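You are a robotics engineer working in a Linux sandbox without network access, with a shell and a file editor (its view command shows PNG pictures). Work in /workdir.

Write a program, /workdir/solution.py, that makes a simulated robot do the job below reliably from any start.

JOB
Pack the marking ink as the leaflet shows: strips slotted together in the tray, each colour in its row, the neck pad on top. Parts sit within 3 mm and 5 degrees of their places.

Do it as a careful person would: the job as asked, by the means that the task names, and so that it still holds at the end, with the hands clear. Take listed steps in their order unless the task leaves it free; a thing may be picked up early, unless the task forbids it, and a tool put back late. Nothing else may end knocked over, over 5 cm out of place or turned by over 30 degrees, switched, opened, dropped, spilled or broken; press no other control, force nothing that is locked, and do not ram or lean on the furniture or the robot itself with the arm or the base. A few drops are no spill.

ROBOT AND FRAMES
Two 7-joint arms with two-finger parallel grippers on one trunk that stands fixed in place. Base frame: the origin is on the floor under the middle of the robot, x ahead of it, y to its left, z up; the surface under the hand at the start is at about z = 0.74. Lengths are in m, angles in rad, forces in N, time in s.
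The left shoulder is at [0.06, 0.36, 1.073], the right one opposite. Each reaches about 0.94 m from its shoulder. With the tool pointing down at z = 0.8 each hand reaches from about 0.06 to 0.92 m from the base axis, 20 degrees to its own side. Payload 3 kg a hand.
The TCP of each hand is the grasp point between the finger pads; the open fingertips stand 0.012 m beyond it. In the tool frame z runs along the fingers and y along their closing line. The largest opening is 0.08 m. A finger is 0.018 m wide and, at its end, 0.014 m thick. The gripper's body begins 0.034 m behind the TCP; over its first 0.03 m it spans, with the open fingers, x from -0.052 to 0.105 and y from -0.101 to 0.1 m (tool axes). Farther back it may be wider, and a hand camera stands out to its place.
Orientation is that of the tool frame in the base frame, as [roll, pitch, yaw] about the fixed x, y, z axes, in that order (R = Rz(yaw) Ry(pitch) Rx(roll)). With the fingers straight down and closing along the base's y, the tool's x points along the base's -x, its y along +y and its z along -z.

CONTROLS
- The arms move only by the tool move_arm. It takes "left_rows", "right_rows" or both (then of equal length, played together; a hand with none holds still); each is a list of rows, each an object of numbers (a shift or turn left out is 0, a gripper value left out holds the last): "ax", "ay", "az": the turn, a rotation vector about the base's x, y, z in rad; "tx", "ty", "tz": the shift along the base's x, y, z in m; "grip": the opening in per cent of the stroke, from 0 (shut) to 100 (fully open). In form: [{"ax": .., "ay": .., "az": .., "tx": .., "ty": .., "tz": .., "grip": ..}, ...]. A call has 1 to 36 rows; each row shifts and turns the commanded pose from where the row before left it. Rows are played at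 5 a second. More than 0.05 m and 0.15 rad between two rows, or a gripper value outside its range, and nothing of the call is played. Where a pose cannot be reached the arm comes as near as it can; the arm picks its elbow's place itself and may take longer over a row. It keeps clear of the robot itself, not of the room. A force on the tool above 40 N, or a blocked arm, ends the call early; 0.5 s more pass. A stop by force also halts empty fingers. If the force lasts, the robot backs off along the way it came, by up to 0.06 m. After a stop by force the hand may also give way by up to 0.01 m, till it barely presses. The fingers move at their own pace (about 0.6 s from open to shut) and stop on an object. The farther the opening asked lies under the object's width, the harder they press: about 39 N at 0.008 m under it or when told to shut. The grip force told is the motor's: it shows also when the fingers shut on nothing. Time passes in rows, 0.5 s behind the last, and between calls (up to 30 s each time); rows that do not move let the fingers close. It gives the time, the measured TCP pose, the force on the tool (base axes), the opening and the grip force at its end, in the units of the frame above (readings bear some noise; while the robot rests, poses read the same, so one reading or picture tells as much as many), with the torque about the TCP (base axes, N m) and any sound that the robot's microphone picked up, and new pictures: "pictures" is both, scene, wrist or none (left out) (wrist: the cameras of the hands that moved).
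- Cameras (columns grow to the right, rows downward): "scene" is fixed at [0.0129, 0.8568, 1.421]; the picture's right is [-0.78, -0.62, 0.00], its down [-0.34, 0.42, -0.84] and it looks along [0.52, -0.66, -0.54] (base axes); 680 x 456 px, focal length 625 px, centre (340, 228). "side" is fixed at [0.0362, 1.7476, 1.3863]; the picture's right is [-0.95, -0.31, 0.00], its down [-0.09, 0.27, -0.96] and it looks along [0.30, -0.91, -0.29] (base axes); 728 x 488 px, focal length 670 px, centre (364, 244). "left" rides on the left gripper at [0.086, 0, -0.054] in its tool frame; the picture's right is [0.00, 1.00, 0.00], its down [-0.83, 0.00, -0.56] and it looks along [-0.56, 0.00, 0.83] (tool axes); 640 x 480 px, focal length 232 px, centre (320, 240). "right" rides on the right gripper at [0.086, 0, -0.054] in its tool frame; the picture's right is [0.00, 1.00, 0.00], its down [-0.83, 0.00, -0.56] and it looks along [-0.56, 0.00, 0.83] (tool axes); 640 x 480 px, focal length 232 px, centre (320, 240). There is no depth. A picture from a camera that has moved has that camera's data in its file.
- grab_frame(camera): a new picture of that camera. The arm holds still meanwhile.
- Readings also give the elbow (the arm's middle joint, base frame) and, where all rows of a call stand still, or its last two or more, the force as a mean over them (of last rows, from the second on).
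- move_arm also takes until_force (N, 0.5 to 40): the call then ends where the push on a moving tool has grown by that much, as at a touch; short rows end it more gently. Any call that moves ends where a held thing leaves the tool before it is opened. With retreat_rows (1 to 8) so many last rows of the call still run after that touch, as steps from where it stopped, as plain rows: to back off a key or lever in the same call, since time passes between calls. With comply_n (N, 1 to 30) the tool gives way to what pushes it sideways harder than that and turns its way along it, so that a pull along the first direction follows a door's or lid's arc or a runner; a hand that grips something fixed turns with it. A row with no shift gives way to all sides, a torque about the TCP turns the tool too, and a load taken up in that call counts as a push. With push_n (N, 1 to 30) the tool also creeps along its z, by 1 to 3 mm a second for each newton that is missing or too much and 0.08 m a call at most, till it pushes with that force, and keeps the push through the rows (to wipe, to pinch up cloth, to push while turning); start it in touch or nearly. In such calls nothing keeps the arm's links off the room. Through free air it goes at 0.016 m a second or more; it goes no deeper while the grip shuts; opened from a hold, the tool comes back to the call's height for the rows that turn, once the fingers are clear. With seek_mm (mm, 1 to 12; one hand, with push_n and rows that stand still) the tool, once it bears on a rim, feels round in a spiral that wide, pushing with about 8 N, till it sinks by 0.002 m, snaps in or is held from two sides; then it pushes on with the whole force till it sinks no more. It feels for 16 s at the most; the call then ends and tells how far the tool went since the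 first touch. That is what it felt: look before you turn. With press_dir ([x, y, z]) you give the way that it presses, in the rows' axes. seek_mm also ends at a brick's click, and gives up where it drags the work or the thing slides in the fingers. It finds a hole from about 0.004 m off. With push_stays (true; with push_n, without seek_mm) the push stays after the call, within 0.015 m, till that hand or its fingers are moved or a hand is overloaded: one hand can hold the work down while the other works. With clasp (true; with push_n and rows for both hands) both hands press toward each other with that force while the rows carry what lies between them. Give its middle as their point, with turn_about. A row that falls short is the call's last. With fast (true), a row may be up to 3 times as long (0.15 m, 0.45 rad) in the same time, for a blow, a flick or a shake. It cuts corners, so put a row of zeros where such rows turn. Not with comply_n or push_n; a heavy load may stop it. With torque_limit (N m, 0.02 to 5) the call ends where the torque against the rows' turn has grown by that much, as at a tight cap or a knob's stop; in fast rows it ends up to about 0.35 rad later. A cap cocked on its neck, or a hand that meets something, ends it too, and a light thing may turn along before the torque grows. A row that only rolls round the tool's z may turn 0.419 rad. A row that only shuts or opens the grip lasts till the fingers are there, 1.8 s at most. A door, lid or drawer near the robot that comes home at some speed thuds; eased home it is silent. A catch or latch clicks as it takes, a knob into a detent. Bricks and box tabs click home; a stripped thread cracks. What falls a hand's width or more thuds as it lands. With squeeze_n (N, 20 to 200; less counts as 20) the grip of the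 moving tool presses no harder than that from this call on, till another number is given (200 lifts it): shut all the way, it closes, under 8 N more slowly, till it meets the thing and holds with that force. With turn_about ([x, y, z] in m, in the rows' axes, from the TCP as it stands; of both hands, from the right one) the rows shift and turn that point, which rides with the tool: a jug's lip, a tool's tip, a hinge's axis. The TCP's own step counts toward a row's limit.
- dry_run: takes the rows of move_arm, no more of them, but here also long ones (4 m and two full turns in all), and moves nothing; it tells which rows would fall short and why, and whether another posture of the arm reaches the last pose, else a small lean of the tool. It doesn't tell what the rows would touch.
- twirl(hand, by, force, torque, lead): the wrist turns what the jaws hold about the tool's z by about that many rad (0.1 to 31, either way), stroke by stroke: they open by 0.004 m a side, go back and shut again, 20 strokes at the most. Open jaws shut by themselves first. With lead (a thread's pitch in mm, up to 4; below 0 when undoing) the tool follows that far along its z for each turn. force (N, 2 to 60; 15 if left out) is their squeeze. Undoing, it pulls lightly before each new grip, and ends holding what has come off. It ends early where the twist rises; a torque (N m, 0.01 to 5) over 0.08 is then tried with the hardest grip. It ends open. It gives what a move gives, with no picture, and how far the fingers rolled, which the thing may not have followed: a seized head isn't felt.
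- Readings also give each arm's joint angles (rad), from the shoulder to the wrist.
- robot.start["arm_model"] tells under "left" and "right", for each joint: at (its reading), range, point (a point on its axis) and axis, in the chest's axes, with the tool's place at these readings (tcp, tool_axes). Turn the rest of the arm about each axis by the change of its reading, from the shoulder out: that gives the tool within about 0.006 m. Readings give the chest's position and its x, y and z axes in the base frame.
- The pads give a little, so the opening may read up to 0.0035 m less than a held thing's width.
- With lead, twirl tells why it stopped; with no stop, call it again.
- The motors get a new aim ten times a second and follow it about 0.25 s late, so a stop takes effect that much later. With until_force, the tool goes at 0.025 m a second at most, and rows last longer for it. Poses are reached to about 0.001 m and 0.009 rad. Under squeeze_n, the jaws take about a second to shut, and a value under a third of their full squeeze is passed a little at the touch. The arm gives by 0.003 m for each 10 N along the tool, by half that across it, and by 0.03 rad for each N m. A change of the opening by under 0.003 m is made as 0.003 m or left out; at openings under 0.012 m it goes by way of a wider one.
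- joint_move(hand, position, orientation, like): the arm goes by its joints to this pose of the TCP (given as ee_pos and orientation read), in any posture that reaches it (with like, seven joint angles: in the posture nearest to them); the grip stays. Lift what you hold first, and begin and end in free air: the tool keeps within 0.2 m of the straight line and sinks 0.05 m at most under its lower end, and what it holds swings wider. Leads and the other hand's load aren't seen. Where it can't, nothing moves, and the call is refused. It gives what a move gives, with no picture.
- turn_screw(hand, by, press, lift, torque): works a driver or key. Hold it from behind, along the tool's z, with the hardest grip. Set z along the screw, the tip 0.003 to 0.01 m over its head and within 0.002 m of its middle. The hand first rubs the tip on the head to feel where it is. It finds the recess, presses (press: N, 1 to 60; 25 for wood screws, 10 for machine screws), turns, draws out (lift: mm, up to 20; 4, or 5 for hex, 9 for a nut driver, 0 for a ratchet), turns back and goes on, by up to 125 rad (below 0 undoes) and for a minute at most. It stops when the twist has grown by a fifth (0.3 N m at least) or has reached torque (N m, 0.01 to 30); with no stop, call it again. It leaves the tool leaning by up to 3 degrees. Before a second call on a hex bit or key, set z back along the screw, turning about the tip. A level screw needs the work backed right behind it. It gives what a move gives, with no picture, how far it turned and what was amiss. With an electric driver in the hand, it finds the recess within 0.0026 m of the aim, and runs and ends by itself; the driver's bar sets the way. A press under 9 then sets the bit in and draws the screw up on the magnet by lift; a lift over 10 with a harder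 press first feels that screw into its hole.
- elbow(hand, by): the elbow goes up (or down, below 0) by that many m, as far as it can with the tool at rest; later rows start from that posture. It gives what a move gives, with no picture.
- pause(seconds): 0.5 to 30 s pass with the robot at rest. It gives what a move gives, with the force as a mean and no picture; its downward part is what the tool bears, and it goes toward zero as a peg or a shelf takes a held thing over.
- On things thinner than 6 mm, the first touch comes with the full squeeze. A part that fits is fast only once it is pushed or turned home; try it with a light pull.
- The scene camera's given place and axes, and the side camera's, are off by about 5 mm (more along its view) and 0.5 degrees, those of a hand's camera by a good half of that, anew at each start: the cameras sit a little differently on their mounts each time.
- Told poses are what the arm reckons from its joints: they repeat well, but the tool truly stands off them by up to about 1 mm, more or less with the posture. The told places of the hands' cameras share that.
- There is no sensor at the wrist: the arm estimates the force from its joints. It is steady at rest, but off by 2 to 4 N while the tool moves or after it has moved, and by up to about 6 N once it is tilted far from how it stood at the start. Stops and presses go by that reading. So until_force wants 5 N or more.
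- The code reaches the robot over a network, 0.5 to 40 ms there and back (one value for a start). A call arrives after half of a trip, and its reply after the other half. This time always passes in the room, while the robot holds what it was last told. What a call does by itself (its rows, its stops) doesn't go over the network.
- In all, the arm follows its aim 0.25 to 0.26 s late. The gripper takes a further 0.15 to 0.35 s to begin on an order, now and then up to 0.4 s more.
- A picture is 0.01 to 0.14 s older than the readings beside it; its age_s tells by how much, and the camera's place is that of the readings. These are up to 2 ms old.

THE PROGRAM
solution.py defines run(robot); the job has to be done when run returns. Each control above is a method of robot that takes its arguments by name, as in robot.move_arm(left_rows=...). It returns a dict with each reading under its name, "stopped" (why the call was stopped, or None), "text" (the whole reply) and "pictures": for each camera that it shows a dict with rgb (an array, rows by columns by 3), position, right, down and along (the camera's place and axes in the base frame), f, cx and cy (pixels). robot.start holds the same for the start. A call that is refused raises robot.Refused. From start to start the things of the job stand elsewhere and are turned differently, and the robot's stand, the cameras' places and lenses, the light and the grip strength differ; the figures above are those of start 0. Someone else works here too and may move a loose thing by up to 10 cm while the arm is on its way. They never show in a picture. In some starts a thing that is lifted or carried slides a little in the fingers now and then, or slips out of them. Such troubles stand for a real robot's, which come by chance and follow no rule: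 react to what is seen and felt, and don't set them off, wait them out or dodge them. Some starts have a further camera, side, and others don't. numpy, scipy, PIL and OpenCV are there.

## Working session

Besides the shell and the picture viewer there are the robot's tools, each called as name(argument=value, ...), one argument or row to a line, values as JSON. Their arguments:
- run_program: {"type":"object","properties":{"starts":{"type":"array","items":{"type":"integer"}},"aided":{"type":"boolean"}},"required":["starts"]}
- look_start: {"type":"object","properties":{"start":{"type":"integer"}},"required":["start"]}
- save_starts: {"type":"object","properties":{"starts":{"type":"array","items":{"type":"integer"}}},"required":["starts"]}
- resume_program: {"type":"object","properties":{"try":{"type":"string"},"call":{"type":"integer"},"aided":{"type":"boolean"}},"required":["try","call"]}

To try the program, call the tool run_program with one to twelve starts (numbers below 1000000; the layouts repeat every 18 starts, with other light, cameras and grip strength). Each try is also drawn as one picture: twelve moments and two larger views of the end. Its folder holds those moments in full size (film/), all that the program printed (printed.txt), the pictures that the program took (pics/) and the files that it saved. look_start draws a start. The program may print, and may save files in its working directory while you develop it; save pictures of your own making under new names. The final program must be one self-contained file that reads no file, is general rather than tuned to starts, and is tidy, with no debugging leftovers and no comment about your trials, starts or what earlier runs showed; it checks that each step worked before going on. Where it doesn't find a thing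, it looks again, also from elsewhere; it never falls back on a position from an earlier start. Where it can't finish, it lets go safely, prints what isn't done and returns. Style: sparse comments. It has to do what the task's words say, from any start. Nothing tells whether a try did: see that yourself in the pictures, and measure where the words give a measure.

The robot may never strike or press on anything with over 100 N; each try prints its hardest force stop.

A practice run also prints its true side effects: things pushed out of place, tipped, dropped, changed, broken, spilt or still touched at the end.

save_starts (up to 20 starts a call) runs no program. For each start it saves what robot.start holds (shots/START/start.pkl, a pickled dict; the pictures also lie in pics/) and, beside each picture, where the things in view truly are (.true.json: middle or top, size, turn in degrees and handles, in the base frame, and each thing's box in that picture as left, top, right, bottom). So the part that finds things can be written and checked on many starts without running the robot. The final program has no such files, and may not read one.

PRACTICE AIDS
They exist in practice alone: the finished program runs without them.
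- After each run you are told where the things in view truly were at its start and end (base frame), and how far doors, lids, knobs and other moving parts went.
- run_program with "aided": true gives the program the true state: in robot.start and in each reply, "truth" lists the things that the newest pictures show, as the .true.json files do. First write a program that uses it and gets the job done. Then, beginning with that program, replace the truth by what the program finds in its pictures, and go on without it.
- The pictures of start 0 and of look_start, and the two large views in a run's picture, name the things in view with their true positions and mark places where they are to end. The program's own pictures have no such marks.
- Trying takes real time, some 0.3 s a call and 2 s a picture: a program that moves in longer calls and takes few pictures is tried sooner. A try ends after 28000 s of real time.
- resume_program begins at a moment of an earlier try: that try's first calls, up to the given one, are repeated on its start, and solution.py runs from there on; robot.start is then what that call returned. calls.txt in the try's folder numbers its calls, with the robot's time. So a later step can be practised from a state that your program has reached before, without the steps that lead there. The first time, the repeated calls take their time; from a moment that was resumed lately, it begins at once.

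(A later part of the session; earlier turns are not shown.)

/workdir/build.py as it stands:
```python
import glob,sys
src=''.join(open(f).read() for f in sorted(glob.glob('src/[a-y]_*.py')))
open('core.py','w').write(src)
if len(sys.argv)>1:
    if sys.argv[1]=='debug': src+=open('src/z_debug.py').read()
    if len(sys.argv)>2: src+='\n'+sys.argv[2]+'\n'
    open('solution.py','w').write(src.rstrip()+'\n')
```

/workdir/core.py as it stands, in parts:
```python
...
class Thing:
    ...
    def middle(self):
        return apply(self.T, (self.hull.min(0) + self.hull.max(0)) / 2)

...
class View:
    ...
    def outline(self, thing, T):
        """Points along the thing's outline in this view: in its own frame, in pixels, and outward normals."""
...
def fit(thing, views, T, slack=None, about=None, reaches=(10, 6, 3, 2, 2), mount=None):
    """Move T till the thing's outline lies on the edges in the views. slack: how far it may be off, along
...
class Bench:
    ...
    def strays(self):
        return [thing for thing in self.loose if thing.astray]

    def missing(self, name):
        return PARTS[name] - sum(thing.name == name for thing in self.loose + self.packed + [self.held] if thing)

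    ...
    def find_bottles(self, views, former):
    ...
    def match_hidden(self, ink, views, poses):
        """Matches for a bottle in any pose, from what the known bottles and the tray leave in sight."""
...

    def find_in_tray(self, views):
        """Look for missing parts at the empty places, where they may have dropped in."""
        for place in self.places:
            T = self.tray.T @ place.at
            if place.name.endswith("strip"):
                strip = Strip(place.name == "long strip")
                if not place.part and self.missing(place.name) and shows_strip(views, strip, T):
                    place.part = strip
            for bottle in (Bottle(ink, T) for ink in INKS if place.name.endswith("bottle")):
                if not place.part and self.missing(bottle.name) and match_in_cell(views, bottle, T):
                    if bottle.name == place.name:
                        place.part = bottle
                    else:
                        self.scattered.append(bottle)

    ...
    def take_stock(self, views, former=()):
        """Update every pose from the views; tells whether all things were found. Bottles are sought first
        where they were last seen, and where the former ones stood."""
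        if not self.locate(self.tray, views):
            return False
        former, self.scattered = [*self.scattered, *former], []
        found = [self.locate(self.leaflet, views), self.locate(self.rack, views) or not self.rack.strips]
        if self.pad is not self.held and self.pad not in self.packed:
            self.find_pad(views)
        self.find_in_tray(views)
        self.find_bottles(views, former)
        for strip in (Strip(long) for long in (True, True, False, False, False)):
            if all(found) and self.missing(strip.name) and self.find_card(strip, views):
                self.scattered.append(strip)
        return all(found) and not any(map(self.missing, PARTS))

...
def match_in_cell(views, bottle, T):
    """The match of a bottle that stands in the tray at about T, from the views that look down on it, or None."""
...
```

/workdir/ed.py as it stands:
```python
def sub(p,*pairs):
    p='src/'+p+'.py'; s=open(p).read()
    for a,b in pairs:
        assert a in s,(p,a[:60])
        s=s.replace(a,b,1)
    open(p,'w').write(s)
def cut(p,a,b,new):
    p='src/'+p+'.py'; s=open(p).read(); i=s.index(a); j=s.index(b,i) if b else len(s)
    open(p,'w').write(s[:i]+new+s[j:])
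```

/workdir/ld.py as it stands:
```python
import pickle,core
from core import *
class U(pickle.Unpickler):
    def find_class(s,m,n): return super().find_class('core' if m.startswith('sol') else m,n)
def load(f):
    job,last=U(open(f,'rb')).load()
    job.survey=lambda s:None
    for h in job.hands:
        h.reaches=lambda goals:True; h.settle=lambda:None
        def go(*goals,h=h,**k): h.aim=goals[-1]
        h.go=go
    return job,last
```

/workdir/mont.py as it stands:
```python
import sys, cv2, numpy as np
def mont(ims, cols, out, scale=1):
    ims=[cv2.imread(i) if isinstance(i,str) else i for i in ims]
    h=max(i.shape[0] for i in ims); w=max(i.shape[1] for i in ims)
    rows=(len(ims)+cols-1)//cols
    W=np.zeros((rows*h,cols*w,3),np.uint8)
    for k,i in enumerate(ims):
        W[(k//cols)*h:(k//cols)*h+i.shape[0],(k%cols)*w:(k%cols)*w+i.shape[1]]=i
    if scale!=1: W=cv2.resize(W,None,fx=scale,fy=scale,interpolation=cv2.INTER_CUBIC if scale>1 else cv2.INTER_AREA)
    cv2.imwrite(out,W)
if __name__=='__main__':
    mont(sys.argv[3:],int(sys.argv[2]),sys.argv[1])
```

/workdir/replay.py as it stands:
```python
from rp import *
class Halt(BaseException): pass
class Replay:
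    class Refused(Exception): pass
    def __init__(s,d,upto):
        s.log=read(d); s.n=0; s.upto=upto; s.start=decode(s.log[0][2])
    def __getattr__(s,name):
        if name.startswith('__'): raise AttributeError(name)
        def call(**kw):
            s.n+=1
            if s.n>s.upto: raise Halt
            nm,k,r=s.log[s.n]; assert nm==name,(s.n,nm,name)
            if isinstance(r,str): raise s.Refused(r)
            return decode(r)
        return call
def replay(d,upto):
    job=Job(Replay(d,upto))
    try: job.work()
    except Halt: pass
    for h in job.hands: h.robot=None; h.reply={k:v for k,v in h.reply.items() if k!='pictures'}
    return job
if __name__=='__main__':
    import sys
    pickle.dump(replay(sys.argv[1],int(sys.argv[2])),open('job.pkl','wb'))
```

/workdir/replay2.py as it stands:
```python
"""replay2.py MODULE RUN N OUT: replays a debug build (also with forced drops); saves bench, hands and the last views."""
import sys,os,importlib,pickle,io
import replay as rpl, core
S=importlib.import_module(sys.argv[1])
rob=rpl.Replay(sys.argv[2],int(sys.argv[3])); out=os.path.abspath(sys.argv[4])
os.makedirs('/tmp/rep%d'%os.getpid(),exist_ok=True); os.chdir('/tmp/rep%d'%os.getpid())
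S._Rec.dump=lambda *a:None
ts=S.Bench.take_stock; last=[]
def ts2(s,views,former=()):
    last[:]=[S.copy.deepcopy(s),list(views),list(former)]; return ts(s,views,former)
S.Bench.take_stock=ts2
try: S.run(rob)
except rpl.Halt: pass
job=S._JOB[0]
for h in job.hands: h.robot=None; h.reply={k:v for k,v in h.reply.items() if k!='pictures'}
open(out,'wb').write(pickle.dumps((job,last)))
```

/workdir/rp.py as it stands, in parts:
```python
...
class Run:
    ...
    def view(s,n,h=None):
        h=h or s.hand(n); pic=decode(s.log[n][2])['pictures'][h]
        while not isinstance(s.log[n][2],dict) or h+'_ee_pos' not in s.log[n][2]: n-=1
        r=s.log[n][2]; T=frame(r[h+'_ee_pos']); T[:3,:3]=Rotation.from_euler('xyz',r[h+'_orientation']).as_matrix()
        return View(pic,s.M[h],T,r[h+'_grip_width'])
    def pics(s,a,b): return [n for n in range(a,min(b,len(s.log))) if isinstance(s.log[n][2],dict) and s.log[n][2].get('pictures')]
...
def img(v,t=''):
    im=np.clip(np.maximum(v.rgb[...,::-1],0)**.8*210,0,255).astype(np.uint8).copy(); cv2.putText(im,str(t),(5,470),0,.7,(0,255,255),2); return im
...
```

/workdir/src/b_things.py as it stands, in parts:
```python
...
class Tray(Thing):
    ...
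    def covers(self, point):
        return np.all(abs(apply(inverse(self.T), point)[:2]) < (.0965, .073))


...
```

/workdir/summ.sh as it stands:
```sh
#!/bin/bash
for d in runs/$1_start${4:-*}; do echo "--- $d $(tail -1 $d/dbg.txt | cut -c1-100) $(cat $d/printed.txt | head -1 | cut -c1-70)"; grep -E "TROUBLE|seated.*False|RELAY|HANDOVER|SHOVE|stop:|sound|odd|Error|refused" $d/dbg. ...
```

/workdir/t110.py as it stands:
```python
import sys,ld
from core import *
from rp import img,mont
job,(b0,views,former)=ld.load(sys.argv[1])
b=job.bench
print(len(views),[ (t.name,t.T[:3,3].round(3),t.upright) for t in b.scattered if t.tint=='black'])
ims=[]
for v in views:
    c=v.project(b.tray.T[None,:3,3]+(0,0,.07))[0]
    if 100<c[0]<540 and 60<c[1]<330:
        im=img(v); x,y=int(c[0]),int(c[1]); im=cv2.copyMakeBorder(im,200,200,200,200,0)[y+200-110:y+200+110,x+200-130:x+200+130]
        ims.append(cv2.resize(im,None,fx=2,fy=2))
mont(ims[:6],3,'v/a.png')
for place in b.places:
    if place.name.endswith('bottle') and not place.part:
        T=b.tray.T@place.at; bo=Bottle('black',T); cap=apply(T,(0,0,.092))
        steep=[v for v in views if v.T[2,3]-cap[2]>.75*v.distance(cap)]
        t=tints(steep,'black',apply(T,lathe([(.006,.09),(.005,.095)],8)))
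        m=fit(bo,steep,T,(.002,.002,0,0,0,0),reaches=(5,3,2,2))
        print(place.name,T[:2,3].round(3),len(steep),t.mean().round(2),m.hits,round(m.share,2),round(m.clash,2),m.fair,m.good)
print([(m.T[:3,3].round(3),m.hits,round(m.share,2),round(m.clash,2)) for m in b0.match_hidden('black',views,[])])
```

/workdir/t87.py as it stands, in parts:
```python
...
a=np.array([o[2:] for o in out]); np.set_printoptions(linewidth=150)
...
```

View /workdir/v/a.png

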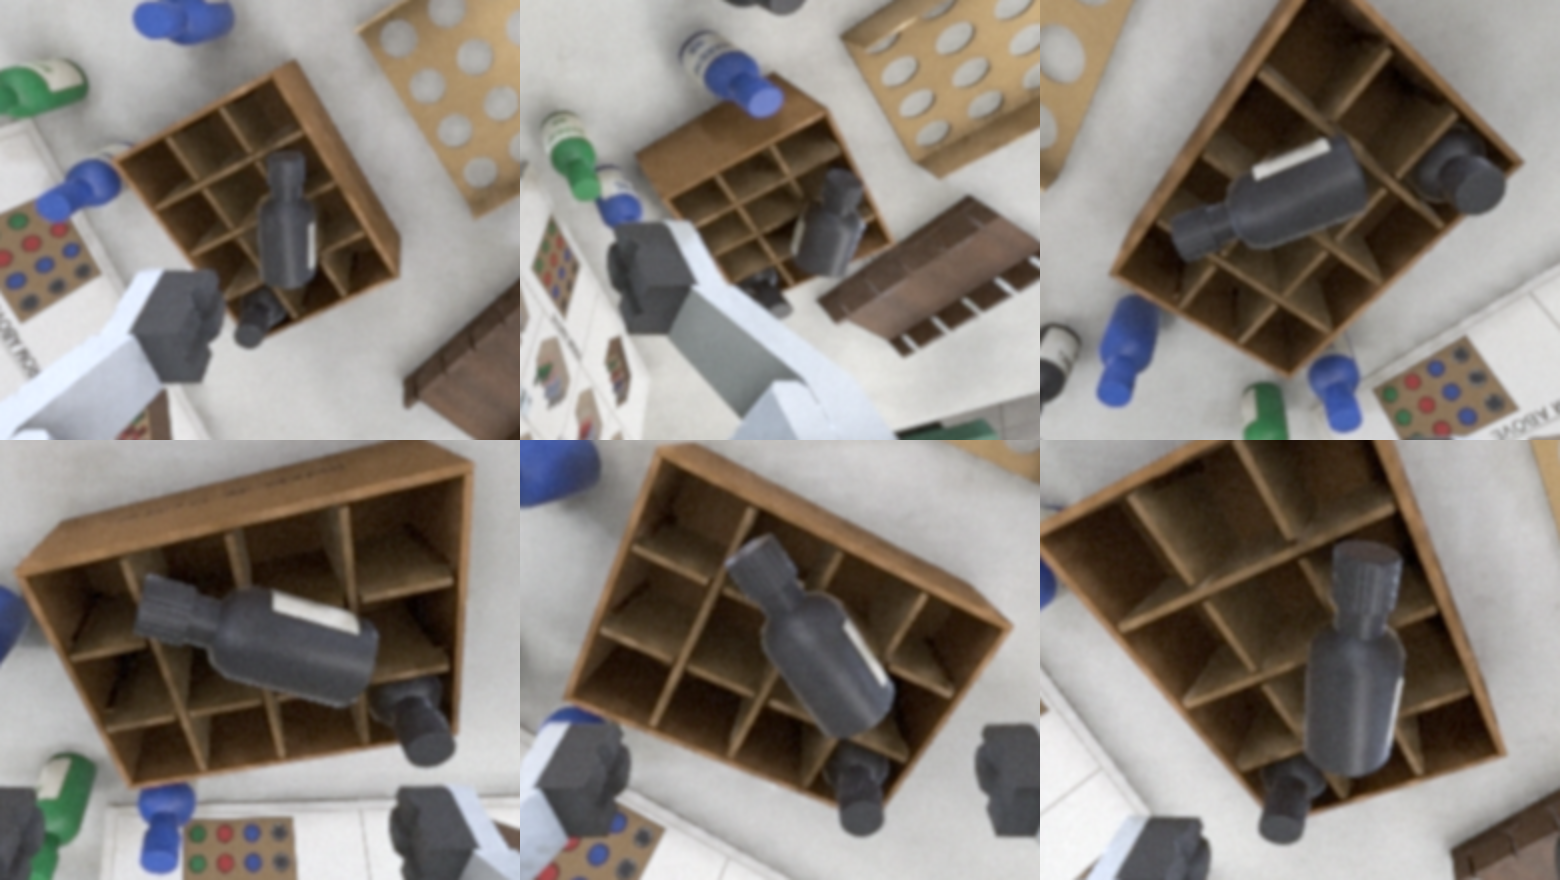

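```bash
cd /workdir && cat >> t110.py <<'E'
print('packed')
for place in b.places:
    if isinstance(place.part,Bottle):
        T=b.tray.T@place.at; m=match_in_cell(views,place.part,T); print(place.name,m and (m.hits,round(m.share,2),round(m.clash,2)))
b.scattered=[t for t in b.scattered if not b.tray.covers(t.middle)]
print([(m.T[:3,3].round(3),m.hits,round(m.share,2),round(m.clash,2)) for m in b.match_hidden('black',views,[])])
E
python t110.py /tmp/s418.pkl | tail -3; cat src/b_things.py | sed -n 1,140p
```

```text
packed
black bottle (77, 0.49, np.float64(0.0))
[(array([ 0.551, -0.005,  0.831]), 614, 0.58, np.float64(0.0))]
# ---------------------------------------------------------------- the things

# The tool's pose in the thing's frame, its cost, and the openings: on the thing, to take it and to let it go.
# Its use: "pack" serves for all, "stand" not in the tray, "hold" not for putting down, "lift" only for picking up.
Grasp = collections.namedtuple("Grasp", "T cost width wide narrow use", defaults=["pack"])


class Thing:
    """A rigid thing. parts: convex point sets that make its outline; marks: (tint, points, weight)
    that a coarse search scores; hull: points that the hands keep clear of; turns: its symmetry;
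    slack: how far a fit may move it; entry: how far it slides in to its place; leeway: how far above
    that it may be let go; room: how much free table it needs; astray: it does not stand as it should."""
    parts = marks = hull = grasps = ()
    astray, leeway = False, .023
    yaws = np.radians(np.arange(0, 180, 3))
    turns = (0, np.pi)
    slack = (.05, .05, 0, 0, 0, .5)
    lie = np.eye(4)
    T = None

    @property
    def xy(self):
        return self.T[:2, 3]

    @property
    def middle(self):
        return apply(self.T, (self.hull.min(0) + self.hull.max(0)) / 2)

    @property
    def bulk(self):
        return np.vstack([self.hull, *self.parts])

    @property
    def body(self):
        return apply(self.T, self.bulk)

    def at(self, T):
        other = copy.copy(self)
        other.T = T
        return other

    def judged(self, points, eye):
        """Which points of the outline can be relied on when seen from the eye."""
        return np.ones(len(points), bool)

    def rims(self, eye):
        """Points on the edges of its holes as seen from the eye, and the edges' directions."""
        return np.zeros((2, 0, 3))

    def variants(self, T):
        return [T @ flat(0, 0, 0, turn) for turn in self.turns]

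    def like(self, T, former):
        """The pose, among those that look like T, that is turned most like the former one."""
        return T if former is None else max(self.variants(T), key=lambda V: np.trace(V[:3, :3].T @ former[:3, :3]))


class Tray(Thing):
    name, tint = "tray", "card"
    parts = [grid((-.0965, .0965), (-.073, .073), (0, RIM))]
    marks = [("tray", border(.090, .067, RIM, .03), 1), ("tray", border(.090, .067, 0, .03), 1),
             ("tray", border(.106, .083, RIM, .03), -.7), ("tray", border(.106, .083, 0, .03), -.3)]
    hull = np.vstack([border(.0965, .073, z, .008) for z in (.01, .03, .05, RIM)])

    def covers(self, point):
        return np.all(abs(apply(inverse(self.T), point)[:2]) < (.0965, .073))


class Pad(Thing):
    name, tint, entry, room = "neck pad", "card", .03, .13
    holes = grid(PITCH * (np.arange(4) - 1.5), PITCH * (np.arange(3) - 1), [.004])
    parts = [grid((-.0965, .0965), (-.073, .073), (0, .004))] + [
        grid((s * .0935, s * .0965), (-.073, .073), (0, .0297)) for s in (-1, 1)]
    marks = [("card", grid(PITCH * (np.arange(5) - 2) * .96, (-.067, -.0235, .0235, .067), [.004]), 1),
             ("card", grid(PITCH * (np.arange(3) - 1), PITCH * (np.arange(3) - 1), [.004]), .5),
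             ("card", holes, -1.2), ("card", grid(np.linspace(-.08, .08, 5), (-.082, .082), [.004]), -.3)]
    face = grid((-.0935, .0935), (-.073, .073), [.004])[[0, 1, 3, 2]]
    hull = np.vstack([border(.0965, .073, .004, .01), grid((-.095, .095), np.linspace(-.072, .072, 19), [.03])])
    # By a flap, where the inner finger comes down between two caps; a little aside for a pad that lies off centre.
    grasps = [Grasp(tool((.095, y + aside, .023), yaw, lean), 2 * abs(lean) + bool(aside), .003, wide, .0125)
              for aside, wide in ((0, .018), (-.0015, .0125), (.0015, .0125)) for lean in (0, -.15, .15, -.3)
              for y in (-PITCH / 2, PITCH / 2) for yaw in (-np.pi / 2, np.pi / 2)]

    @property
    def on_tray(self):
        return not self.astray and self.T is not None and self.T[2, 3] > TABLE + RIM / 2

    def judged(self, points, eye):
        """On the tray only the near edges of the holes stand out."""
        if not self.on_tray:
            return super().judged(points, eye)
        return np.all(abs(points[:, :2]) < (.09, .07), 1) & (points[:, 2] > 0)

    def rims(self, eye):
        out = np.tile(lathe([(.0154, 0)], 16), (len(self.holes), 1))
        points = np.repeat(self.holes, 16, 0) + out
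        points[((eye - points) * out).sum(1) < 0, 2] = 0
        return points, np.cross((0, 0, 1), out)


class Strip(Thing):
    tint, entry = "card", STRIP_HEIGHT

    def __init__(self, long, slot=None):
        self.name, self.slot = "long strip" if long else "short strip", slot
        self.half = half = .0915 if long else .068
        faces = (-.0015, .0015)
        self.parts = [np.vstack([grid((-half, half), faces, (.006, STRIP_HEIGHT - .006)),
                                 grid((.0035 - half, half - .0035), faces, (0, STRIP_HEIGHT))])]
        self.hull = grid(np.linspace(-half, half, 24), [0], np.linspace(0, STRIP_HEIGHT, 6))
        self.face = grid((-half, half), [0], (0, STRIP_HEIGHT))[[0, 1, 3, 2]]
        self.gaps = grid((-PITCH, 0, PITCH) if long else (-PITCH / 2, PITCH / 2), [0],
                         .033 + np.linspace(.003, .026, 8) * (1 if long else -1))
        self.grasps = [Grasp(tool((x, 0, STRIP_HEIGHT - depth), 0, lean), 2 * abs(lean) + 30 * abs(x), .003, .016, .014)
                       for x in ((0, -.0235, .0235, -.06, .06) if long else (0, -PITCH, PITCH))
                       for lean, depth in ((0, .009), (-.15, .008), (.12, .006), (-.3, .005), (-.4, .004))]
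        # For a strip that has fallen: by its faces anywhere round its border, or else by both long edges.
        along = np.linspace(.011 - half, half - .011, 5)
        for lean in np.arange(-5, 7) * np.pi / 6:
            x, z = -np.sign(round(np.sin(lean), 1)), np.sign(round(np.cos(lean), 1))
            spots = grid([x * along[-1]] if x else along, [0], .033 + .022 * np.array([z] if z else (-1, 0, 1)))
            self.grasps += [Grasp(tool(spot, 0, lean), 3, .003, .016, .014, "hold") for spot in spots]
        for x, side, lean in itertools.product(along, (-1, 1), (0, -.4, .25)):
            T = frame((x, 0, .033), (side * np.pi / 2, 0, 0)) @ tool((0, 0, .009 * abs(np.sin(lean)) + .0005), 0, lean)
            self.grasps.append(Grasp(backed(T, .012), 5 + 2 * abs(lean), STRIP_HEIGHT, .08, .08, "lift"))

    def lying(self):
        """The way that will point up once it lies flat, the height of its middle then, spots along
        its middle plane to press on, and the ways in which it can be drawn and pushed."""
        spots = apply(self.T, grid(np.linspace(-1, 1, 5) * (self.half - .016), [0], (.016, .033, .05)))
        return self.T[:3, 1] * np.sign(self.T[2, 1]), .0015, spots, list(lathe([(1, 0)], 16)), []

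    def rims(self, eye):
        if abs(eye[1]) < .35 * np.linalg.norm(eye):
            return super().rims(eye)
        toward = np.array([0, np.sign(eye[1]), 0])
        out = np.repeat([(1, 0, 0), (-1, 0, 0)], len(self.gaps), 0)
        return np.tile(self.gaps, (2, 1)) + .0018 * out + .0015 * toward, np.cross(toward, out)
```

```bash
cd /workdir && cat fr.py | head -40; ls runs | sed 's/_start.*//' | sort | uniq -c | tail -8; du -sh runs; df -h /workdir | tail -1
```

```text
"""views from a run of the final build"""
import glob,json,cv2,numpy as np
from core import *
from rp import img
CAM=frame((.086,0,-.054)); CAM[:3,:3]=np.array([(0,1,0),(-.829,0,-.559),(-.559,0,.829)]).T
class FRun:
    def __init__(s,d):
        s.d=d; s.M={'left':Mount(),'right':Mount()}
        s.files={}
        for f in sorted(glob.glob(f'runs/{d}/pics/*.png')):
            n,h=f.split('/')[-1][:-4].split('_')
            if h in s.M and int(n)>0: s.files[int(n)]=(h,f)
    def view(s,n,opening=.08):
        h,f=s.files[n]; p=json.load(open(f[:-4]+'.json')); p['rgb']=cv2.imread(f)[...,::-1].copy()
        u,_,vt=np.linalg.svd(np.c_[p['right'],p['down'],p['along']]); C=frame(p['position']); C[:3,:3]=u@vt
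        return View(p,s.M[h],C@inverse(CAM),opening)
    def pics(s,a,b): return [n for n in s.files if a<=n<=b]
    def calibrate(s):
        ns=list(s.files); tray=Tray(); far=[s.view(n) for n in ns[:4]]
        tray.T=search(tray,far,Bench().area,1)[0]; i=4
        for _ in range(2):
            h=s.files[ns[i]][0]; vs=[]
            while s.files[ns[i]][0]==h and len(vs)<5 and (v:=s.view(ns[i])).tool[2,3]>.92: vs.append(v); i+=1
            m=fit(tray,vs,tray.T,reaches=(16,12,8,5,3,2,2,2),mount=s.M[h])
            tray.T=fit(tray,vs+[v for v in far if v.mount is s.M[h]],m.T,reaches=(4,3,2,2),mount=s.M[h]).T
        return tray
def d(m): return f's{m.share:.2f} c{m.clash:.2f} h{m.hits} g{int(m.good)} {m.T[:3,3].round(4)} {np.degrees(heading(m.T)):.1f}'
      6 039
      1 040
      1 041
      9 042
      5 043
      5 044
     12 045
      9 046
21G	runs
/dev/vda        252G   24G   58G  29% /
```

```bash
cd /workdir && tail -12 runs/045_start400/dbg.txt | cut -c1-200; sed -n 140,263p src/b_things.py | grep -n "class Bottle" -A62 | cut -d- -f2- | head -75
```

```text
   measure red s0.75 c0.00 h114 [0.6 -0.2] [0.4 0.4] 5
   measure gre s0.76 c0.00 h182 [0.7 -0.7] [0.3 0.0] 5
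   measure gre s0.61 c0.00 h145 [1.2 -0.1] [] 5
   measure gre s0.69 c0.00 h122 [1.1 -0.4] [] 5
255 450s choose == right neck pad grasp 0.00 lean -0.00/-0.00 roll 0.00 pick 0.317 put 0.494
256 456s refresh neck pad (0.3516,-0.0728,0.7400,101.0) s0.98 c0.00 h644 d0.0
258 459s feel 0.0 F[-0.9, -1.4, 2.6]
262 464s check_grasp neck pad s0.70 c0.00 h254 [-0.7 -1.2 0.3 -1.7 5.8 -0.7] w2.6
262 464s refresh tray (0.5614,-0.0458,0.7400,-82.9) s0.73 c0.01 h112 d0.1
264 468s feel 2.3 F[-0.4, -0.3, 3.2]
286 500s centre_pad seated neck pad True [-0.1 0.8 70.0 0.0 0.0 -0.7]
END 287 503.6
32:class Bottle(Thing):
    entry, leeway, room, yaws = STRIP_HEIGHT, .04, .035, [0.0]
    turns = np.radians(np.arange(0, 360, 7.5))
    parts = [lathe([(.019, 0), (.02, .002), (.02, .052), (.0185, .058), (.015, .0625), (.0095, .0655)]),
             lathe([(.0095, .065), (.0095, .078)]), lathe([(.012, .077), (.012, BOTTLE_HEIGHT)])]
    hull = lathe([(.02, 0), (.02, .018), (.02, .036), (.02, .055), (.012, .08), (.012, BOTTLE_HEIGHT)], 12)
    # By the cap, or last by the body. The steep leans are for far bottles and for those that lie.
    grasps = [Grasp(backed(tool((0, 0, .088), 0, lean), .005 * (abs(lean) > 1.3)), 2 * abs(lean), .024, .038, .032)
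              for lean in (0, .12, -.15, -.3, -.42, -.6, .6, -.8, .8, 1, -1.2, -1.35, -1.57)]
    grasps += [Grasp(tool((0, 0, z), 0, lean), .5 + 2 * abs(lean), .024, .038, .032)
               for z, lean in ((.092, -.5), (.094, -.56))]
    grasps += [Grasp(backed(tool((0, 0, z), 0, lean), .005), 2 * abs(lean), .04, .054, .048, "stand")
               for z, lean in ((.035, -1.57), (.035, 1.57), (.012, -2), (.012, -2.3))]

    def __init__(self, ink, T=None):
        self.T, self.tint, self.name = T, ink, ink + " bottle"
        self.marks = [(ink, lathe([(.007, .095)], 6), 1), (ink, lathe([(.013, .055)], 6), 1),
                      (ink, lathe([(.024, .095)], 10), -.8), (ink, lathe([(.032, .055)], 10), -.7)]

    @property
    def upright(self):
        return self.T is None or self.T[2, 2] > .99

    @property
    def slack(self):
        return .05, .05, 0, 0, 0, 0 if self.upright else .5

    @property
    def astray(self):
        return not self.upright or self.T is not None and self.T[2, 3] > TABLE + .002

    def lying(self):
        axis = self.T[:3, 2]
        along, across = unit(axis * (1, 1, 0)), unit(np.cross(axis, (0, 0, 1)))
        drawn = [] if self.upright else [along, -along]
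        pushed = [across, -across] if self.middle[2] < TABLE + .024 else []
        return unit((0, 0, 1) - axis[2] * axis), .02, apply(self.T, grid([0], [0], (.02, .04))), drawn, pushed

    def judged(self, points, eye):
        """The pale label hides the outline of the body, and from above that of the foot too."""
        return (points[:, 2] > .048) | (points[:, 2] < .004) & (np.hypot(*eye[:2]) > .47 * eye[2])


def tipped(tilt, height):
    """The pose of a bottle that is tilted by that angle, with its shoulder at that height over the origin."""
    return frame((0, 0, height), (0, tilt, 0)) @ frame((0, 0, -.055))


class FallenBottle(Bottle):
    """What the search looks for when a bottle no longer stands on the table."""
    yaws = np.radians(np.arange(0, 360, 15))
    lies = [tipped(np.radians(tilt), height) for tilt, height in (
        (90, .02), (90, .045), (90, .09), (90, .12), (65, .045), (65, .095), (30, .065), (30, .11),
        (0, .065), (0, .125))]

    def __init__(self, ink, lie):
        super().__init__(ink)
        self.lie = lie
        self.marks = [(name, apply(lie, grid([0], ys, zs)), weight) for name, ys, zs, weight in (
            (ink, [0], (.06, .07, .08, .09), 1), (ink, (-.012, .012), [.052], .8), (ink, [0], [.115], -.4),
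            (ink, (-.024, .024), (.075, .09), -.8), ("bare", (-.01, .01), (.003, .02, .035), -.4))]
```

```bash
cd /workdir && grep -h "measure " runs/04[356]_*/dbg.txt runs/03[5-9]_*/dbg.txt | awk '{s=substr($3,2)+0; c=$2; n[c]++; if(s<=.35) l[c]++; if(s<.45) m[c]++; if(!(c in mn)||s<mn[c]) mn[c]=s} END{for(c in n) print c,n[c],"<=.35:",l[c]+0,"<.45:",m[c]+0,"min",mn[c]}'; grep -h "measure " runs/04[356]_*/dbg.txt | awk '$2=="bla"{print $3}' | sort | uniq -c | head -20; grep -n "measure" src/z_debug.py
```

```text
blu 117 <=.35: 0 <.45: 0 min 0.48
gre 117 <=.35: 0 <.45: 7 min 0.38
red 117 <=.35: 0 <.45: 9 min 0.42
bla 117 <=.35: 2 <.45: 22 min 0.29
      1 s0.29
      1 s0.30
      2 s0.37
      4 s0.38
      1 s0.39
      2 s0.40
      2 s0.41
      1 s0.42
      4 s0.43
      3 s0.44
      5 s0.45
      5 s0.46
      1 s0.47
      5 s0.48
      3 s0.49
      7 s0.50
      5 s0.51
      2 s0.52
      7 s0.53
      6 s0.54
174:        _say('   measure', bottle.name[:3], _m(m), _v((inverse(T) @ m.T)[:2, 3]) if m else '[]', true, len(views))
```

```bash
cd /workdir && cp -r src src_v9 && python - <<'E'
from ed import *
sub('e_job',
('''    def find_in_tray(self, views):
        """Look for missing parts at the empty places, where they may have dropped in."""''',
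'''    def find_in_tray(self, views, surely):
        """Look for missing parts at the empty places, where they may have dropped in.
        A weak match may also come from a bottle that lies on top."""'''),
('''                if not place.part and self.missing(bottle.name) and match_in_cell(views, bottle, T):
''','''                match = not place.part and self.missing(bottle.name) and match_in_cell(views, bottle, T)
                if match and (match.good or not surely):
'''),
('''        self.find_in_tray(views)
        self.find_bottles(views, former)
''','''        self.find_in_tray(views, surely=True)
        self.find_bottles(views, former)
        self.find_in_tray(views, surely=False)
'''))
E
python build.py && cat > t111.py <<'E'
import sys,ld
from core import *
job,(b,views,former)=ld.load(sys.argv[1])
for n in (4,9,len(views)):
    c=copy.deepcopy(b); print(n,c.take_stock(views[:n],former),[(t.name,t.middle.round(3),round(t.T[2,2],2)) for t in c.strays])
E
python t111.py /tmp/s418.pkl; ./summ.sh 046 170 80 419 | tail -45
```

```text
4 True [('black bottle', array([ 0.531, -0.048,  0.83 ]), np.float64(0.0))]
9 True [('black bottle', array([ 0.531, -0.049,  0.831]), np.float64(-0.0))]
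15 True [('black bottle', array([ 0.531, -0.049,  0.831]), np.float64(-0.01))]
--- runs/046_start419 END 394 892.1 Stopped, since no hand can take the black bottle. Not packed: 1 x blac
   stop: 36 65.6 stopped in row 4 left hand: the held thing left the tool; the commanded pose is now the measured o
!! 36 65.6 put stopped in row 4 left hand: the held thing left the tool; the commanded pose is now the measured one
62 115s [long  [0.652 0.032 0.809] -85.0 23] seen lon0.652,0.032!z0.810,t23,h97
!! 64 125.3 step the long strip is not where it was
89 177s [long  [0.652 0.032 0.809] -85.0 23] seen lon0.652,0.033!z0.810,t23,h97
!! 91 186.0 step the long strip is not where it was
116 239s [long  [0.652 0.032 0.809] -85.0 23] seen lon0.652,0.032!z0.811,t23,h97
   stop: 138 288.9 stopped in row 8 left hand: the held thing left the tool; the commanded pose is now the measured o
!! 138 288.9 put stopped in row 8 left hand: the held thing left the tool; the commanded pose is now the measured one
163 336s [long  [0.696 0.072 0.814] -84.0 27] seen lon0.696,0.072!z0.815,t27,h-83
!! 165 346.7 step the long strip is not where it was
189 394s [long  [0.696 0.072 0.814] -84.0 27] seen lon0.697,0.071!z0.815,t27,h-84
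FORCED DROP 269 black bottle 5 12
307 629s [black [0.82 -0.124 0.76] -164.0 90] seen bla0.820,-0.124!z0.761,t90,h-74
319 664s RELAY 0.5000,-0.1150,0.7400,30.0
319 664s make_room RELAY room for bla0.820,-0.124!z0.761,t90,h-74
   stop: 324 683.2 stopped in row 24 right hand: the force on the tool passed its limit at 40 N the readings are fro
324 683s wipe SHOVE way [52.1 -182.7 -0.0]
347 731s [black [0.828 -0.127 0.759] -157.0 90] seen bla0.828,-0.127!z0.759,t90,h-68
347 731s drag SHOVE True 0.4 {}
347 731s make_room RELAY room for bla0.820,-0.124!z0.761,t90,h-74
!! 347 730.9 make_room no hand can take the black bottle
369 796s [black [0.828 -0.127 0.759] -157.0 90] seen bla0.828,-0.127!z0.760,t90,h-68
!! 369 795.7 make_room no hand can take the black bottle
392 866s [black [0.828 -0.127 0.759] -157.0 90] seen bla0.828,-0.128!z0.759,t90,h-68
!! 392 865.8 make_room no hand can take the black bottle
```

```bash
cd /workdir && grep -n "refresh" runs/046_start419/dbg.txt | sed -n 1,14p | cut -c1-150; echo; grep -h -B1 "not where it was" runs/0{3[5-9],4[0-6]}_*/dbg.txt | grep refresh | awk '{print $4,$5,$(NF-3),$(NF-2),$(NF-1),$NF}' | sort | uniq | head -40; python - <<'E'
from rp import *
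R=Run('046_start419')
ns=R.pics(63,64)+R.pics(164,165)+R.pics(295,307)[-4:]
print(ns); mont([img(R.view(n),n) for n in ns],3,'v/a.png')
E
```

```text
10:29 56s refresh strip rack (0.6601,0.2965,0.7400,-67.4) s0.80 c0.00 h417 d0.4
13:35 64s refresh tray (0.6762,0.0401,0.7400,-83.8) s0.98 c0.00 h214 d0.3
28:64 125s refresh long strip (0.6504,0.0564,0.7798,95.1) s0.79 c0.00 h208 d36.8
43:91 186s refresh long strip (0.6484,0.0824,0.7800,-85.0) s0.80 c0.00 h219 d62.9
58:119 254s refresh long strip (0.6527,0.0198,0.7802,-85.0) s0.86 c0.00 h132 d0.9
62:125 264s refresh tray (0.6756,0.0401,0.7400,-83.9) s0.96 c0.00 h207 d0.8
64:129 272s refresh tray (0.6754,0.0400,0.7400,-84.0) s0.98 c0.00 h292 d0.2
67:132 281s refresh strip rack (0.6603,0.2968,0.7400,-67.5) s0.80 c0.01 h396 d0.9
83:165 347s refresh long strip (0.6945,0.0967,0.7861,-82.2) s0.41 c0.22 h65 d10.3
97:191 404s refresh long strip (0.6940,0.1010,0.7855,-82.3) s0.41 c0.18 h63 d14.8
101:197 415s refresh tray (0.6767,0.0407,0.7400,-84.0) s0.88 c0.00 h193 d0.3
103:201 424s refresh tray (0.6767,0.0413,0.7400,-84.0) s0.90 c0.00 h277 d0.5
106:203 426s refresh strip rack (0.6607,0.2968,0.7400,-67.5) s0.80 c0.00 h350 d0.3
109:209 435s refresh tray (0.6771,0.0411,0.7400,-84.0) s0.95 c0.00 h226 d0.4

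black bottle s0.29 c0.00 h12 d1.2
black bottle s0.30 c0.00 h13 d8.6
black bottle s0.33 c0.00 h14 d0.6
black bottle s0.33 c0.00 h14 d4.6
black bottle s0.33 c0.00 h14 d6.3
black bottle s0.43 c0.00 h18 d1.6
long strip s0.41 c0.22 h65 d10.3
long strip s0.79 c0.00 h208 d36.8
long strip s0.80 c0.00 h219 d62.9
tray (0.7447,0.1018,0.7400,-78.3) s0.47 c0.39 h90 d20.9
[299, 301, 303, 305]
```

View /workdir/v/a.png

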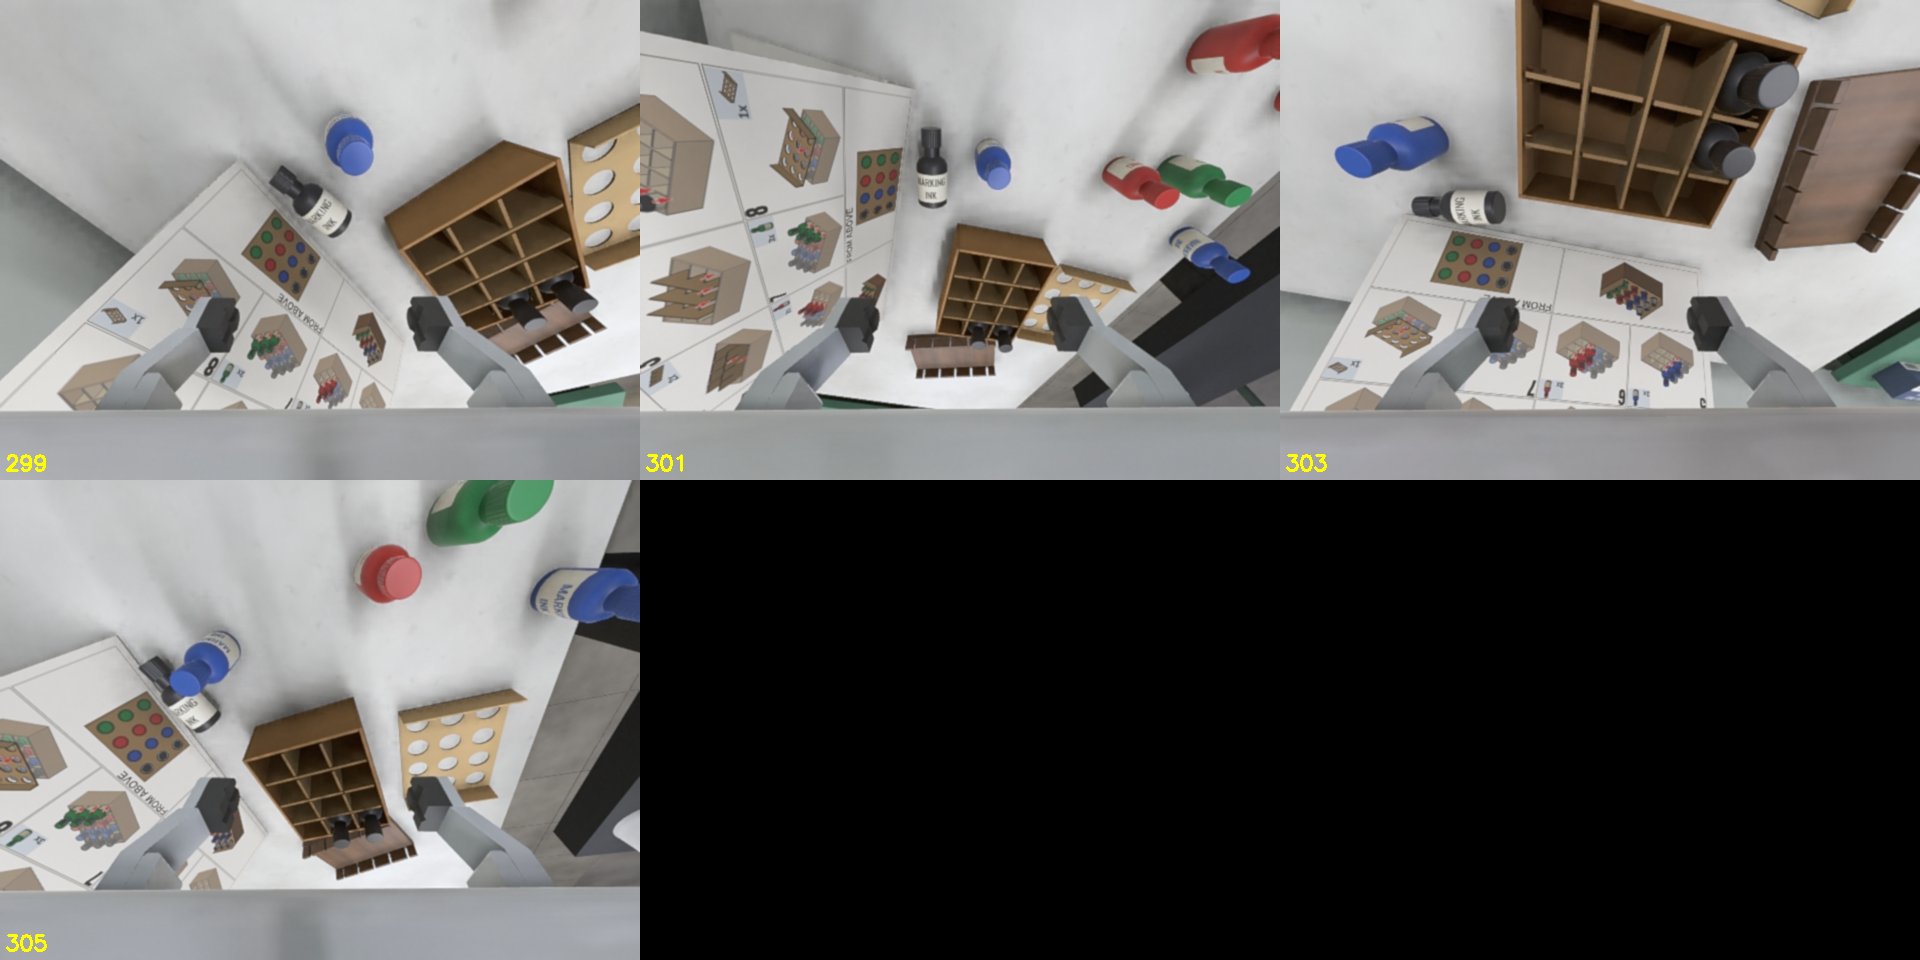

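```bash
cd /workdir && python replay2.py sol046 046_start419 64 /tmp/s419a.pkl >/dev/null; python replay2.py sol046 046_start419 165 /tmp/s419b.pkl >/dev/null;  python replay2.py sol046 046_start419 320 /tmp/s419c.pkl >/dev/null; python replay2.py sol046 046_start419 348 /tmp/s419d.pkl >/dev/null; python - <<'E'
from rp import *
R=Run('046_start419')
for n in range(316,328):
    name,kw,r=R.log[n]
    if name=='move_arm': print(n,{k:(len(v) if isinstance(v,list) else v) for k,v in kw.items()},np.round(r['right_ee_pos'],3),np.round(r['right_orientation'],2),np.round(r['right_contact_force'],1),(r['stopped'] or '')[:60])
import ld
ims=[]
for f,n in (('a',64),('b',165)):
    job,_=ld.load(f'/tmp/s419{f}.pkl'); s=job.bench.strays[0]; n=R.pics(n-3,n+1)[-1]; v=R.view(n); im=img(v,n)
    for p in v.outline(s,s.T)[1]: cv2.circle(im,tuple(int(x) for x in p.round()),1,(0,0,255),-1)
    ims.append(im)
    for sl,re in (((.002,)*3+(.01,)*3,(4,2)),((.001,)*3+(.005,)*3,(5,3,2))):
        m=fit(s,[v],s.T,sl,reaches=re); print(n,m.hits,round(m.share,2),round(m.clash,2),m.fair)
mont(ims,2,'v/a.png')
E
cat t97.py
```

```text
316 {'right_rows': 2} [ 0.5   -0.115  0.912] [-3.14  0.   -2.62] [ 1.8 -0.3  0.6] 
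317 {'right_rows': 4, 'until_force': 8} [ 0.5   -0.115  0.827] [-3.14  0.   -2.62] [0.4 0.3 2.3] stopped in row 4 (right hand): the force on the tool changed
318 {'right_rows': 1} [ 0.5   -0.115  0.827] [-3.14 -0.   -2.62] [0.5 0.4 1.8] 
319 {'right_rows': 5, 'pictures': 'wrist'} [ 0.5   -0.115  0.947] [-3.14  0.   -2.62] [ 0.4 -2.5  1.5] 
321 {'right_rows': 10} [ 0.813 -0.12   0.875] [-3.14  0.39 -2.61] [0.5 0.3 1.7] 
322 {'right_rows': 3} [ 0.813 -0.119  0.82 ] [ 3.14  0.4  -2.62] [0.2 0.8 3.2] 
323 {'right_rows': 2, 'until_force': 6} [ 0.813 -0.119  0.793] [ 3.14  0.4  -2.62] [-0.2  0.2  2.5] stopped in row 1 (right hand): the force on the tool changed
324 {'right_rows': 24, 'push_n': 7} [ 0.878 -0.284  0.755] [ 3.14  0.4  -2.62] [0.4 1.6 4.5] stopped in row 24 (right hand): the force on the tool passed
325 {'right_rows': 4} [ 0.878 -0.284  0.874] [ 3.14  0.4  -2.62] [-1.2  0.6  1.2] 
326 {'right_rows': 15, 'pictures': 'wrist'} [ 0.42 -0.1   1.06] [-3.14 -0.3  -1.94] [ 0.  -0.1  0.3] 
327 {'right_rows': 12, 'pictures': 'wrist'} [ 0.7   -0.4    1.061] [ 3.14 -0.1  -2.14] [ 1.  -1.1  1.7] 
64 184 0.81 0.0 True
64 182 0.81 0.0 True
165 107 0.71 0.01 True
165 109 0.73 0.01 True
from ld import *
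import sys,time
job,(B0,views,former)=load(sys.argv[1]); B=job.bench; thing=B.strays[0]; points=B.obstacles(thing)
if not hasattr(B,'wall'): B.wall=np.zeros((0,3))
print([(t.name,t.T[:2,3].round(3),round(np.degrees(heading(t.T)))) for t in (B.tray,B.rack,B.pad,B.leaflet)],thing.middle.round(3))
c=sorted(((clearance(thing.T@g.T,g.wide,points),min(h.strain(V@g.T) for h in job.hands for V in thing.variants(thing.T) if np.allclose(V[:3,2],thing.T[:3,2],atol=.1)),g.use,round(g.cost,1)) for g in thing.grasps),reverse=True)
print([(round(a*1000),round(float(b),1),u,k) for a,b,u,k in c[:8]])
for rub in (0,.4):
  sh=list(itertools.islice(job.shifts(thing,points,rub),12)); print(rub,[tuple(map(float,s[:2].round(2))) for s in sh])
  for shift in sh[:4]:
    n=[0,0,0,0]; best=-1
    for (tip,way,method),lean,hand,yaw in itertools.product(job.strokes(thing,shift),(0,-.4,.4,.8),job.hands,np.radians(np.arange(0,360,30))):
        start=backed(tool(tip,yaw,lean),.012+.009*abs(lean)); end=moved(start,*way)
        path=[moved(start,dz=CARRY-tip[2]),start,end,moved(end,dz=CARRY-tip[2]-way[2])]
        n[0]+=1
        if max(map(hand.strain,path))<2.2:
            n[1]+=1; c=min(clearance(p,0,points) for p in [start]+hand.between(start,end,.015)); best=max(best,c)
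            if c>.002:
                n[2]+=1
                if job.route(hand,path[3],hand.rest) and job.can_go(hand,*path): n[3]+=1
    print('  ',shift[:2].round(2),n,round(best,4))
```

View /workdir/v/a.png

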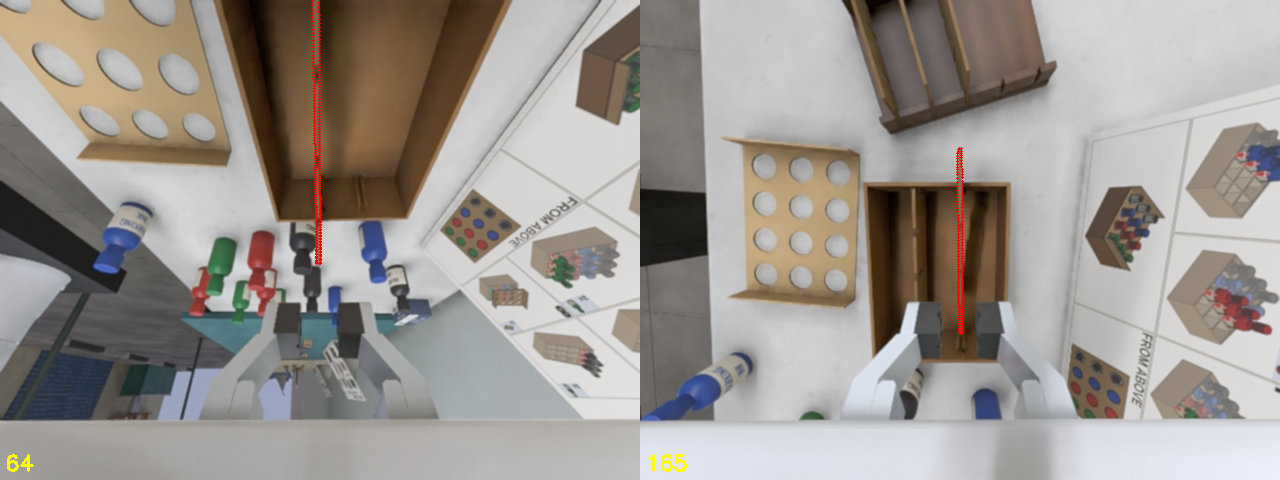

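```bash
cd /workdir && python t97.py /tmp/s419c.pkl; python t97.py /tmp/s419d.pkl; grep -n "class Leaflet" -A22 src/b_things.py; grep -h "wipe SHOVE\|push SHOVE" runs/0*/dbg.txt | wc -l; grep -l "wipe SHOVE" runs/0*/dbg.txt | tr '\n' ' '; grep -n "press_dir" *.py src/*.py | head -3
```

```text
[('tray', array([0.679, 0.041]), -84), ('strip rack', array([0.661, 0.297]), -67), ('neck pad', array([0.487, 0.07 ]), 91), ('leaflet', array([ 0.849, -0.092]), 3)] [ 0.82  -0.124  0.761]
[(-20, 1.7, 'stand', 3.1), (-37, 3.2, 'pack', 1.2), (-37, 2.2, 'pack', 1.6), (-37, 1.8, 'pack', 2), (-41, inf, 'pack', 0.2), (-49, inf, 'pack', 0), (-92, inf, 'pack', 0.3), (-134, inf, 'pack', 0.6)]
0 [(-0.04, -0.01), (-0.07, -0.02), (-0.1, -0.03), (-0.13, -0.04)]
   [-0.04 -0.01] [288, 31, 0, 0] -0.0117
   [-0.07 -0.02] [288, 31, 0, 0] -0.0117
   [-0.1  -0.03] [288, 31, 0, 0] -0.0117
   [-0.13 -0.04] [288, 26, 0, 0] -0.0124
0.4 [(-0.04, -0.01), (-0.07, -0.02), (-0.1, -0.03), (-0.13, -0.04), (0.05, -0.18)]
   [-0.04 -0.01] [288, 31, 0, 0] -0.0117
   [-0.07 -0.02] [288, 31, 0, 0] -0.0117
   [-0.1  -0.03] [288, 31, 0, 0] -0.0117
   [-0.13 -0.04] [288, 26, 0, 0] -0.0124
[('tray', array([0.678, 0.041]), -84), ('strip rack', array([0.66 , 0.297]), -67), ('neck pad', array([0.486, 0.07 ]), 91), ('leaflet', array([ 0.849, -0.093]), 4)] [ 0.828 -0.127  0.759]
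[(-21, 1.6, 'stand', 3.1), (-42, inf, 'pack', 0.2), (-46, 4.9, 'pack', 1.2), (-47, 3.2, 'pack', 1.6), (-47, 2.4, 'pack', 2), (-50, inf, 'pack', 0), (-92, inf, 'pack', 0.3), (-134, inf, 'pack', 0.6)]
0 [(-0.06, -0.03), (-0.09, -0.04), (-0.12, -0.05), (-0.15, -0.06), (-0.18, -0.07)]
   [-0.06 -0.03] [288, 27, 0, 0] -0.0123
   [-0.09 -0.04] [288, 27, 0, 0] -0.0124
   [-0.12 -0.05] [288, 22, 0, 0] -0.0136
   [-0.15 -0.06] [288, 21, 0, 0] -0.0141
0.4 [(-0.06, -0.03), (-0.09, -0.04), (-0.12, -0.05), (-0.15, -0.06), (-0.18, -0.07)]
   [-0.06 -0.03] [288, 27, 0, 0] -0.0123
   [-0.09 -0.04] [288, 27, 0, 0] -0.0124
   [-0.12 -0.05] [288, 22, 0, 0] -0.0136
   [-0.15 -0.06] [288, 21, 0, 0] -0.0141
239:class Leaflet(Thing):
240-    """Known by its 'from above' panel, whose middle is at u = 0."""
241-    name, tint = "leaflet", "print"
242-    yaws = np.radians(np.arange(-60, 61, 4))
243-    turns = (0,)
244-    rows = [on_sheet([u], (.0305, .0525, .0745)) for u in (-.033, -.011, .011, .033)]
245-    parts = [on_sheet((-.045, .045), (.019, .087))]
246-    marks = [("ink", np.vstack(rows), 1.5), ("card", on_sheet((-.022, 0, .022), (.0415, .0635)), .7),
247-             ("print", on_sheet((-.04, -.02, 0, .02, .04), (.024, .082)), .5),
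248-             ("print", on_sheet((-.053, .053), (.0305, .0525, .0745)), -1),
249-             ("print", on_sheet((-.03, 0, .03), (.011, .095)), -1)]
250-    hull = on_sheet(np.linspace(-.315, .113, 36), np.linspace(0, .31, 28))
251-
252-
253-class Place:
254-    """Where a part belongs, in the tray's frame."""
255-
256-    def __init__(self, name, at):
257-        self.name, self.at, self.part, self.redone = name, at, None, 0
258-
259-    def report(self, off):
260-        if off > .003:
261-            print(f"A {self.name} stays {1000 * off:.1f} mm off its place.")
44
runs/018_start51/dbg.txt runs/021_start44/dbg.txt runs/021_start50/dbg.txt runs/021_start67/dbg.txt runs/022_start51/dbg.txt runs/022_start52/dbg.txt runs/022_start53/dbg.txt runs/022_start57/dbg.txt runs/023_start205/dbg.txt runs/025_start226/dbg.txt runs/028_start257/dbg.txt runs/028_start260/dbg.txt runs/028_start261/dbg.txt runs/038_start255/dbg.txt runs/038_start262/dbg.txt runs/039_start262/dbg.txt runs/039_start265/dbg.txt runs/039_start266/dbg.txt runs/041_start261/dbg.txt runs/043_start280/dbg.txt runs/046_start419/dbg.txt runs/046_start422/dbg.txt 
```

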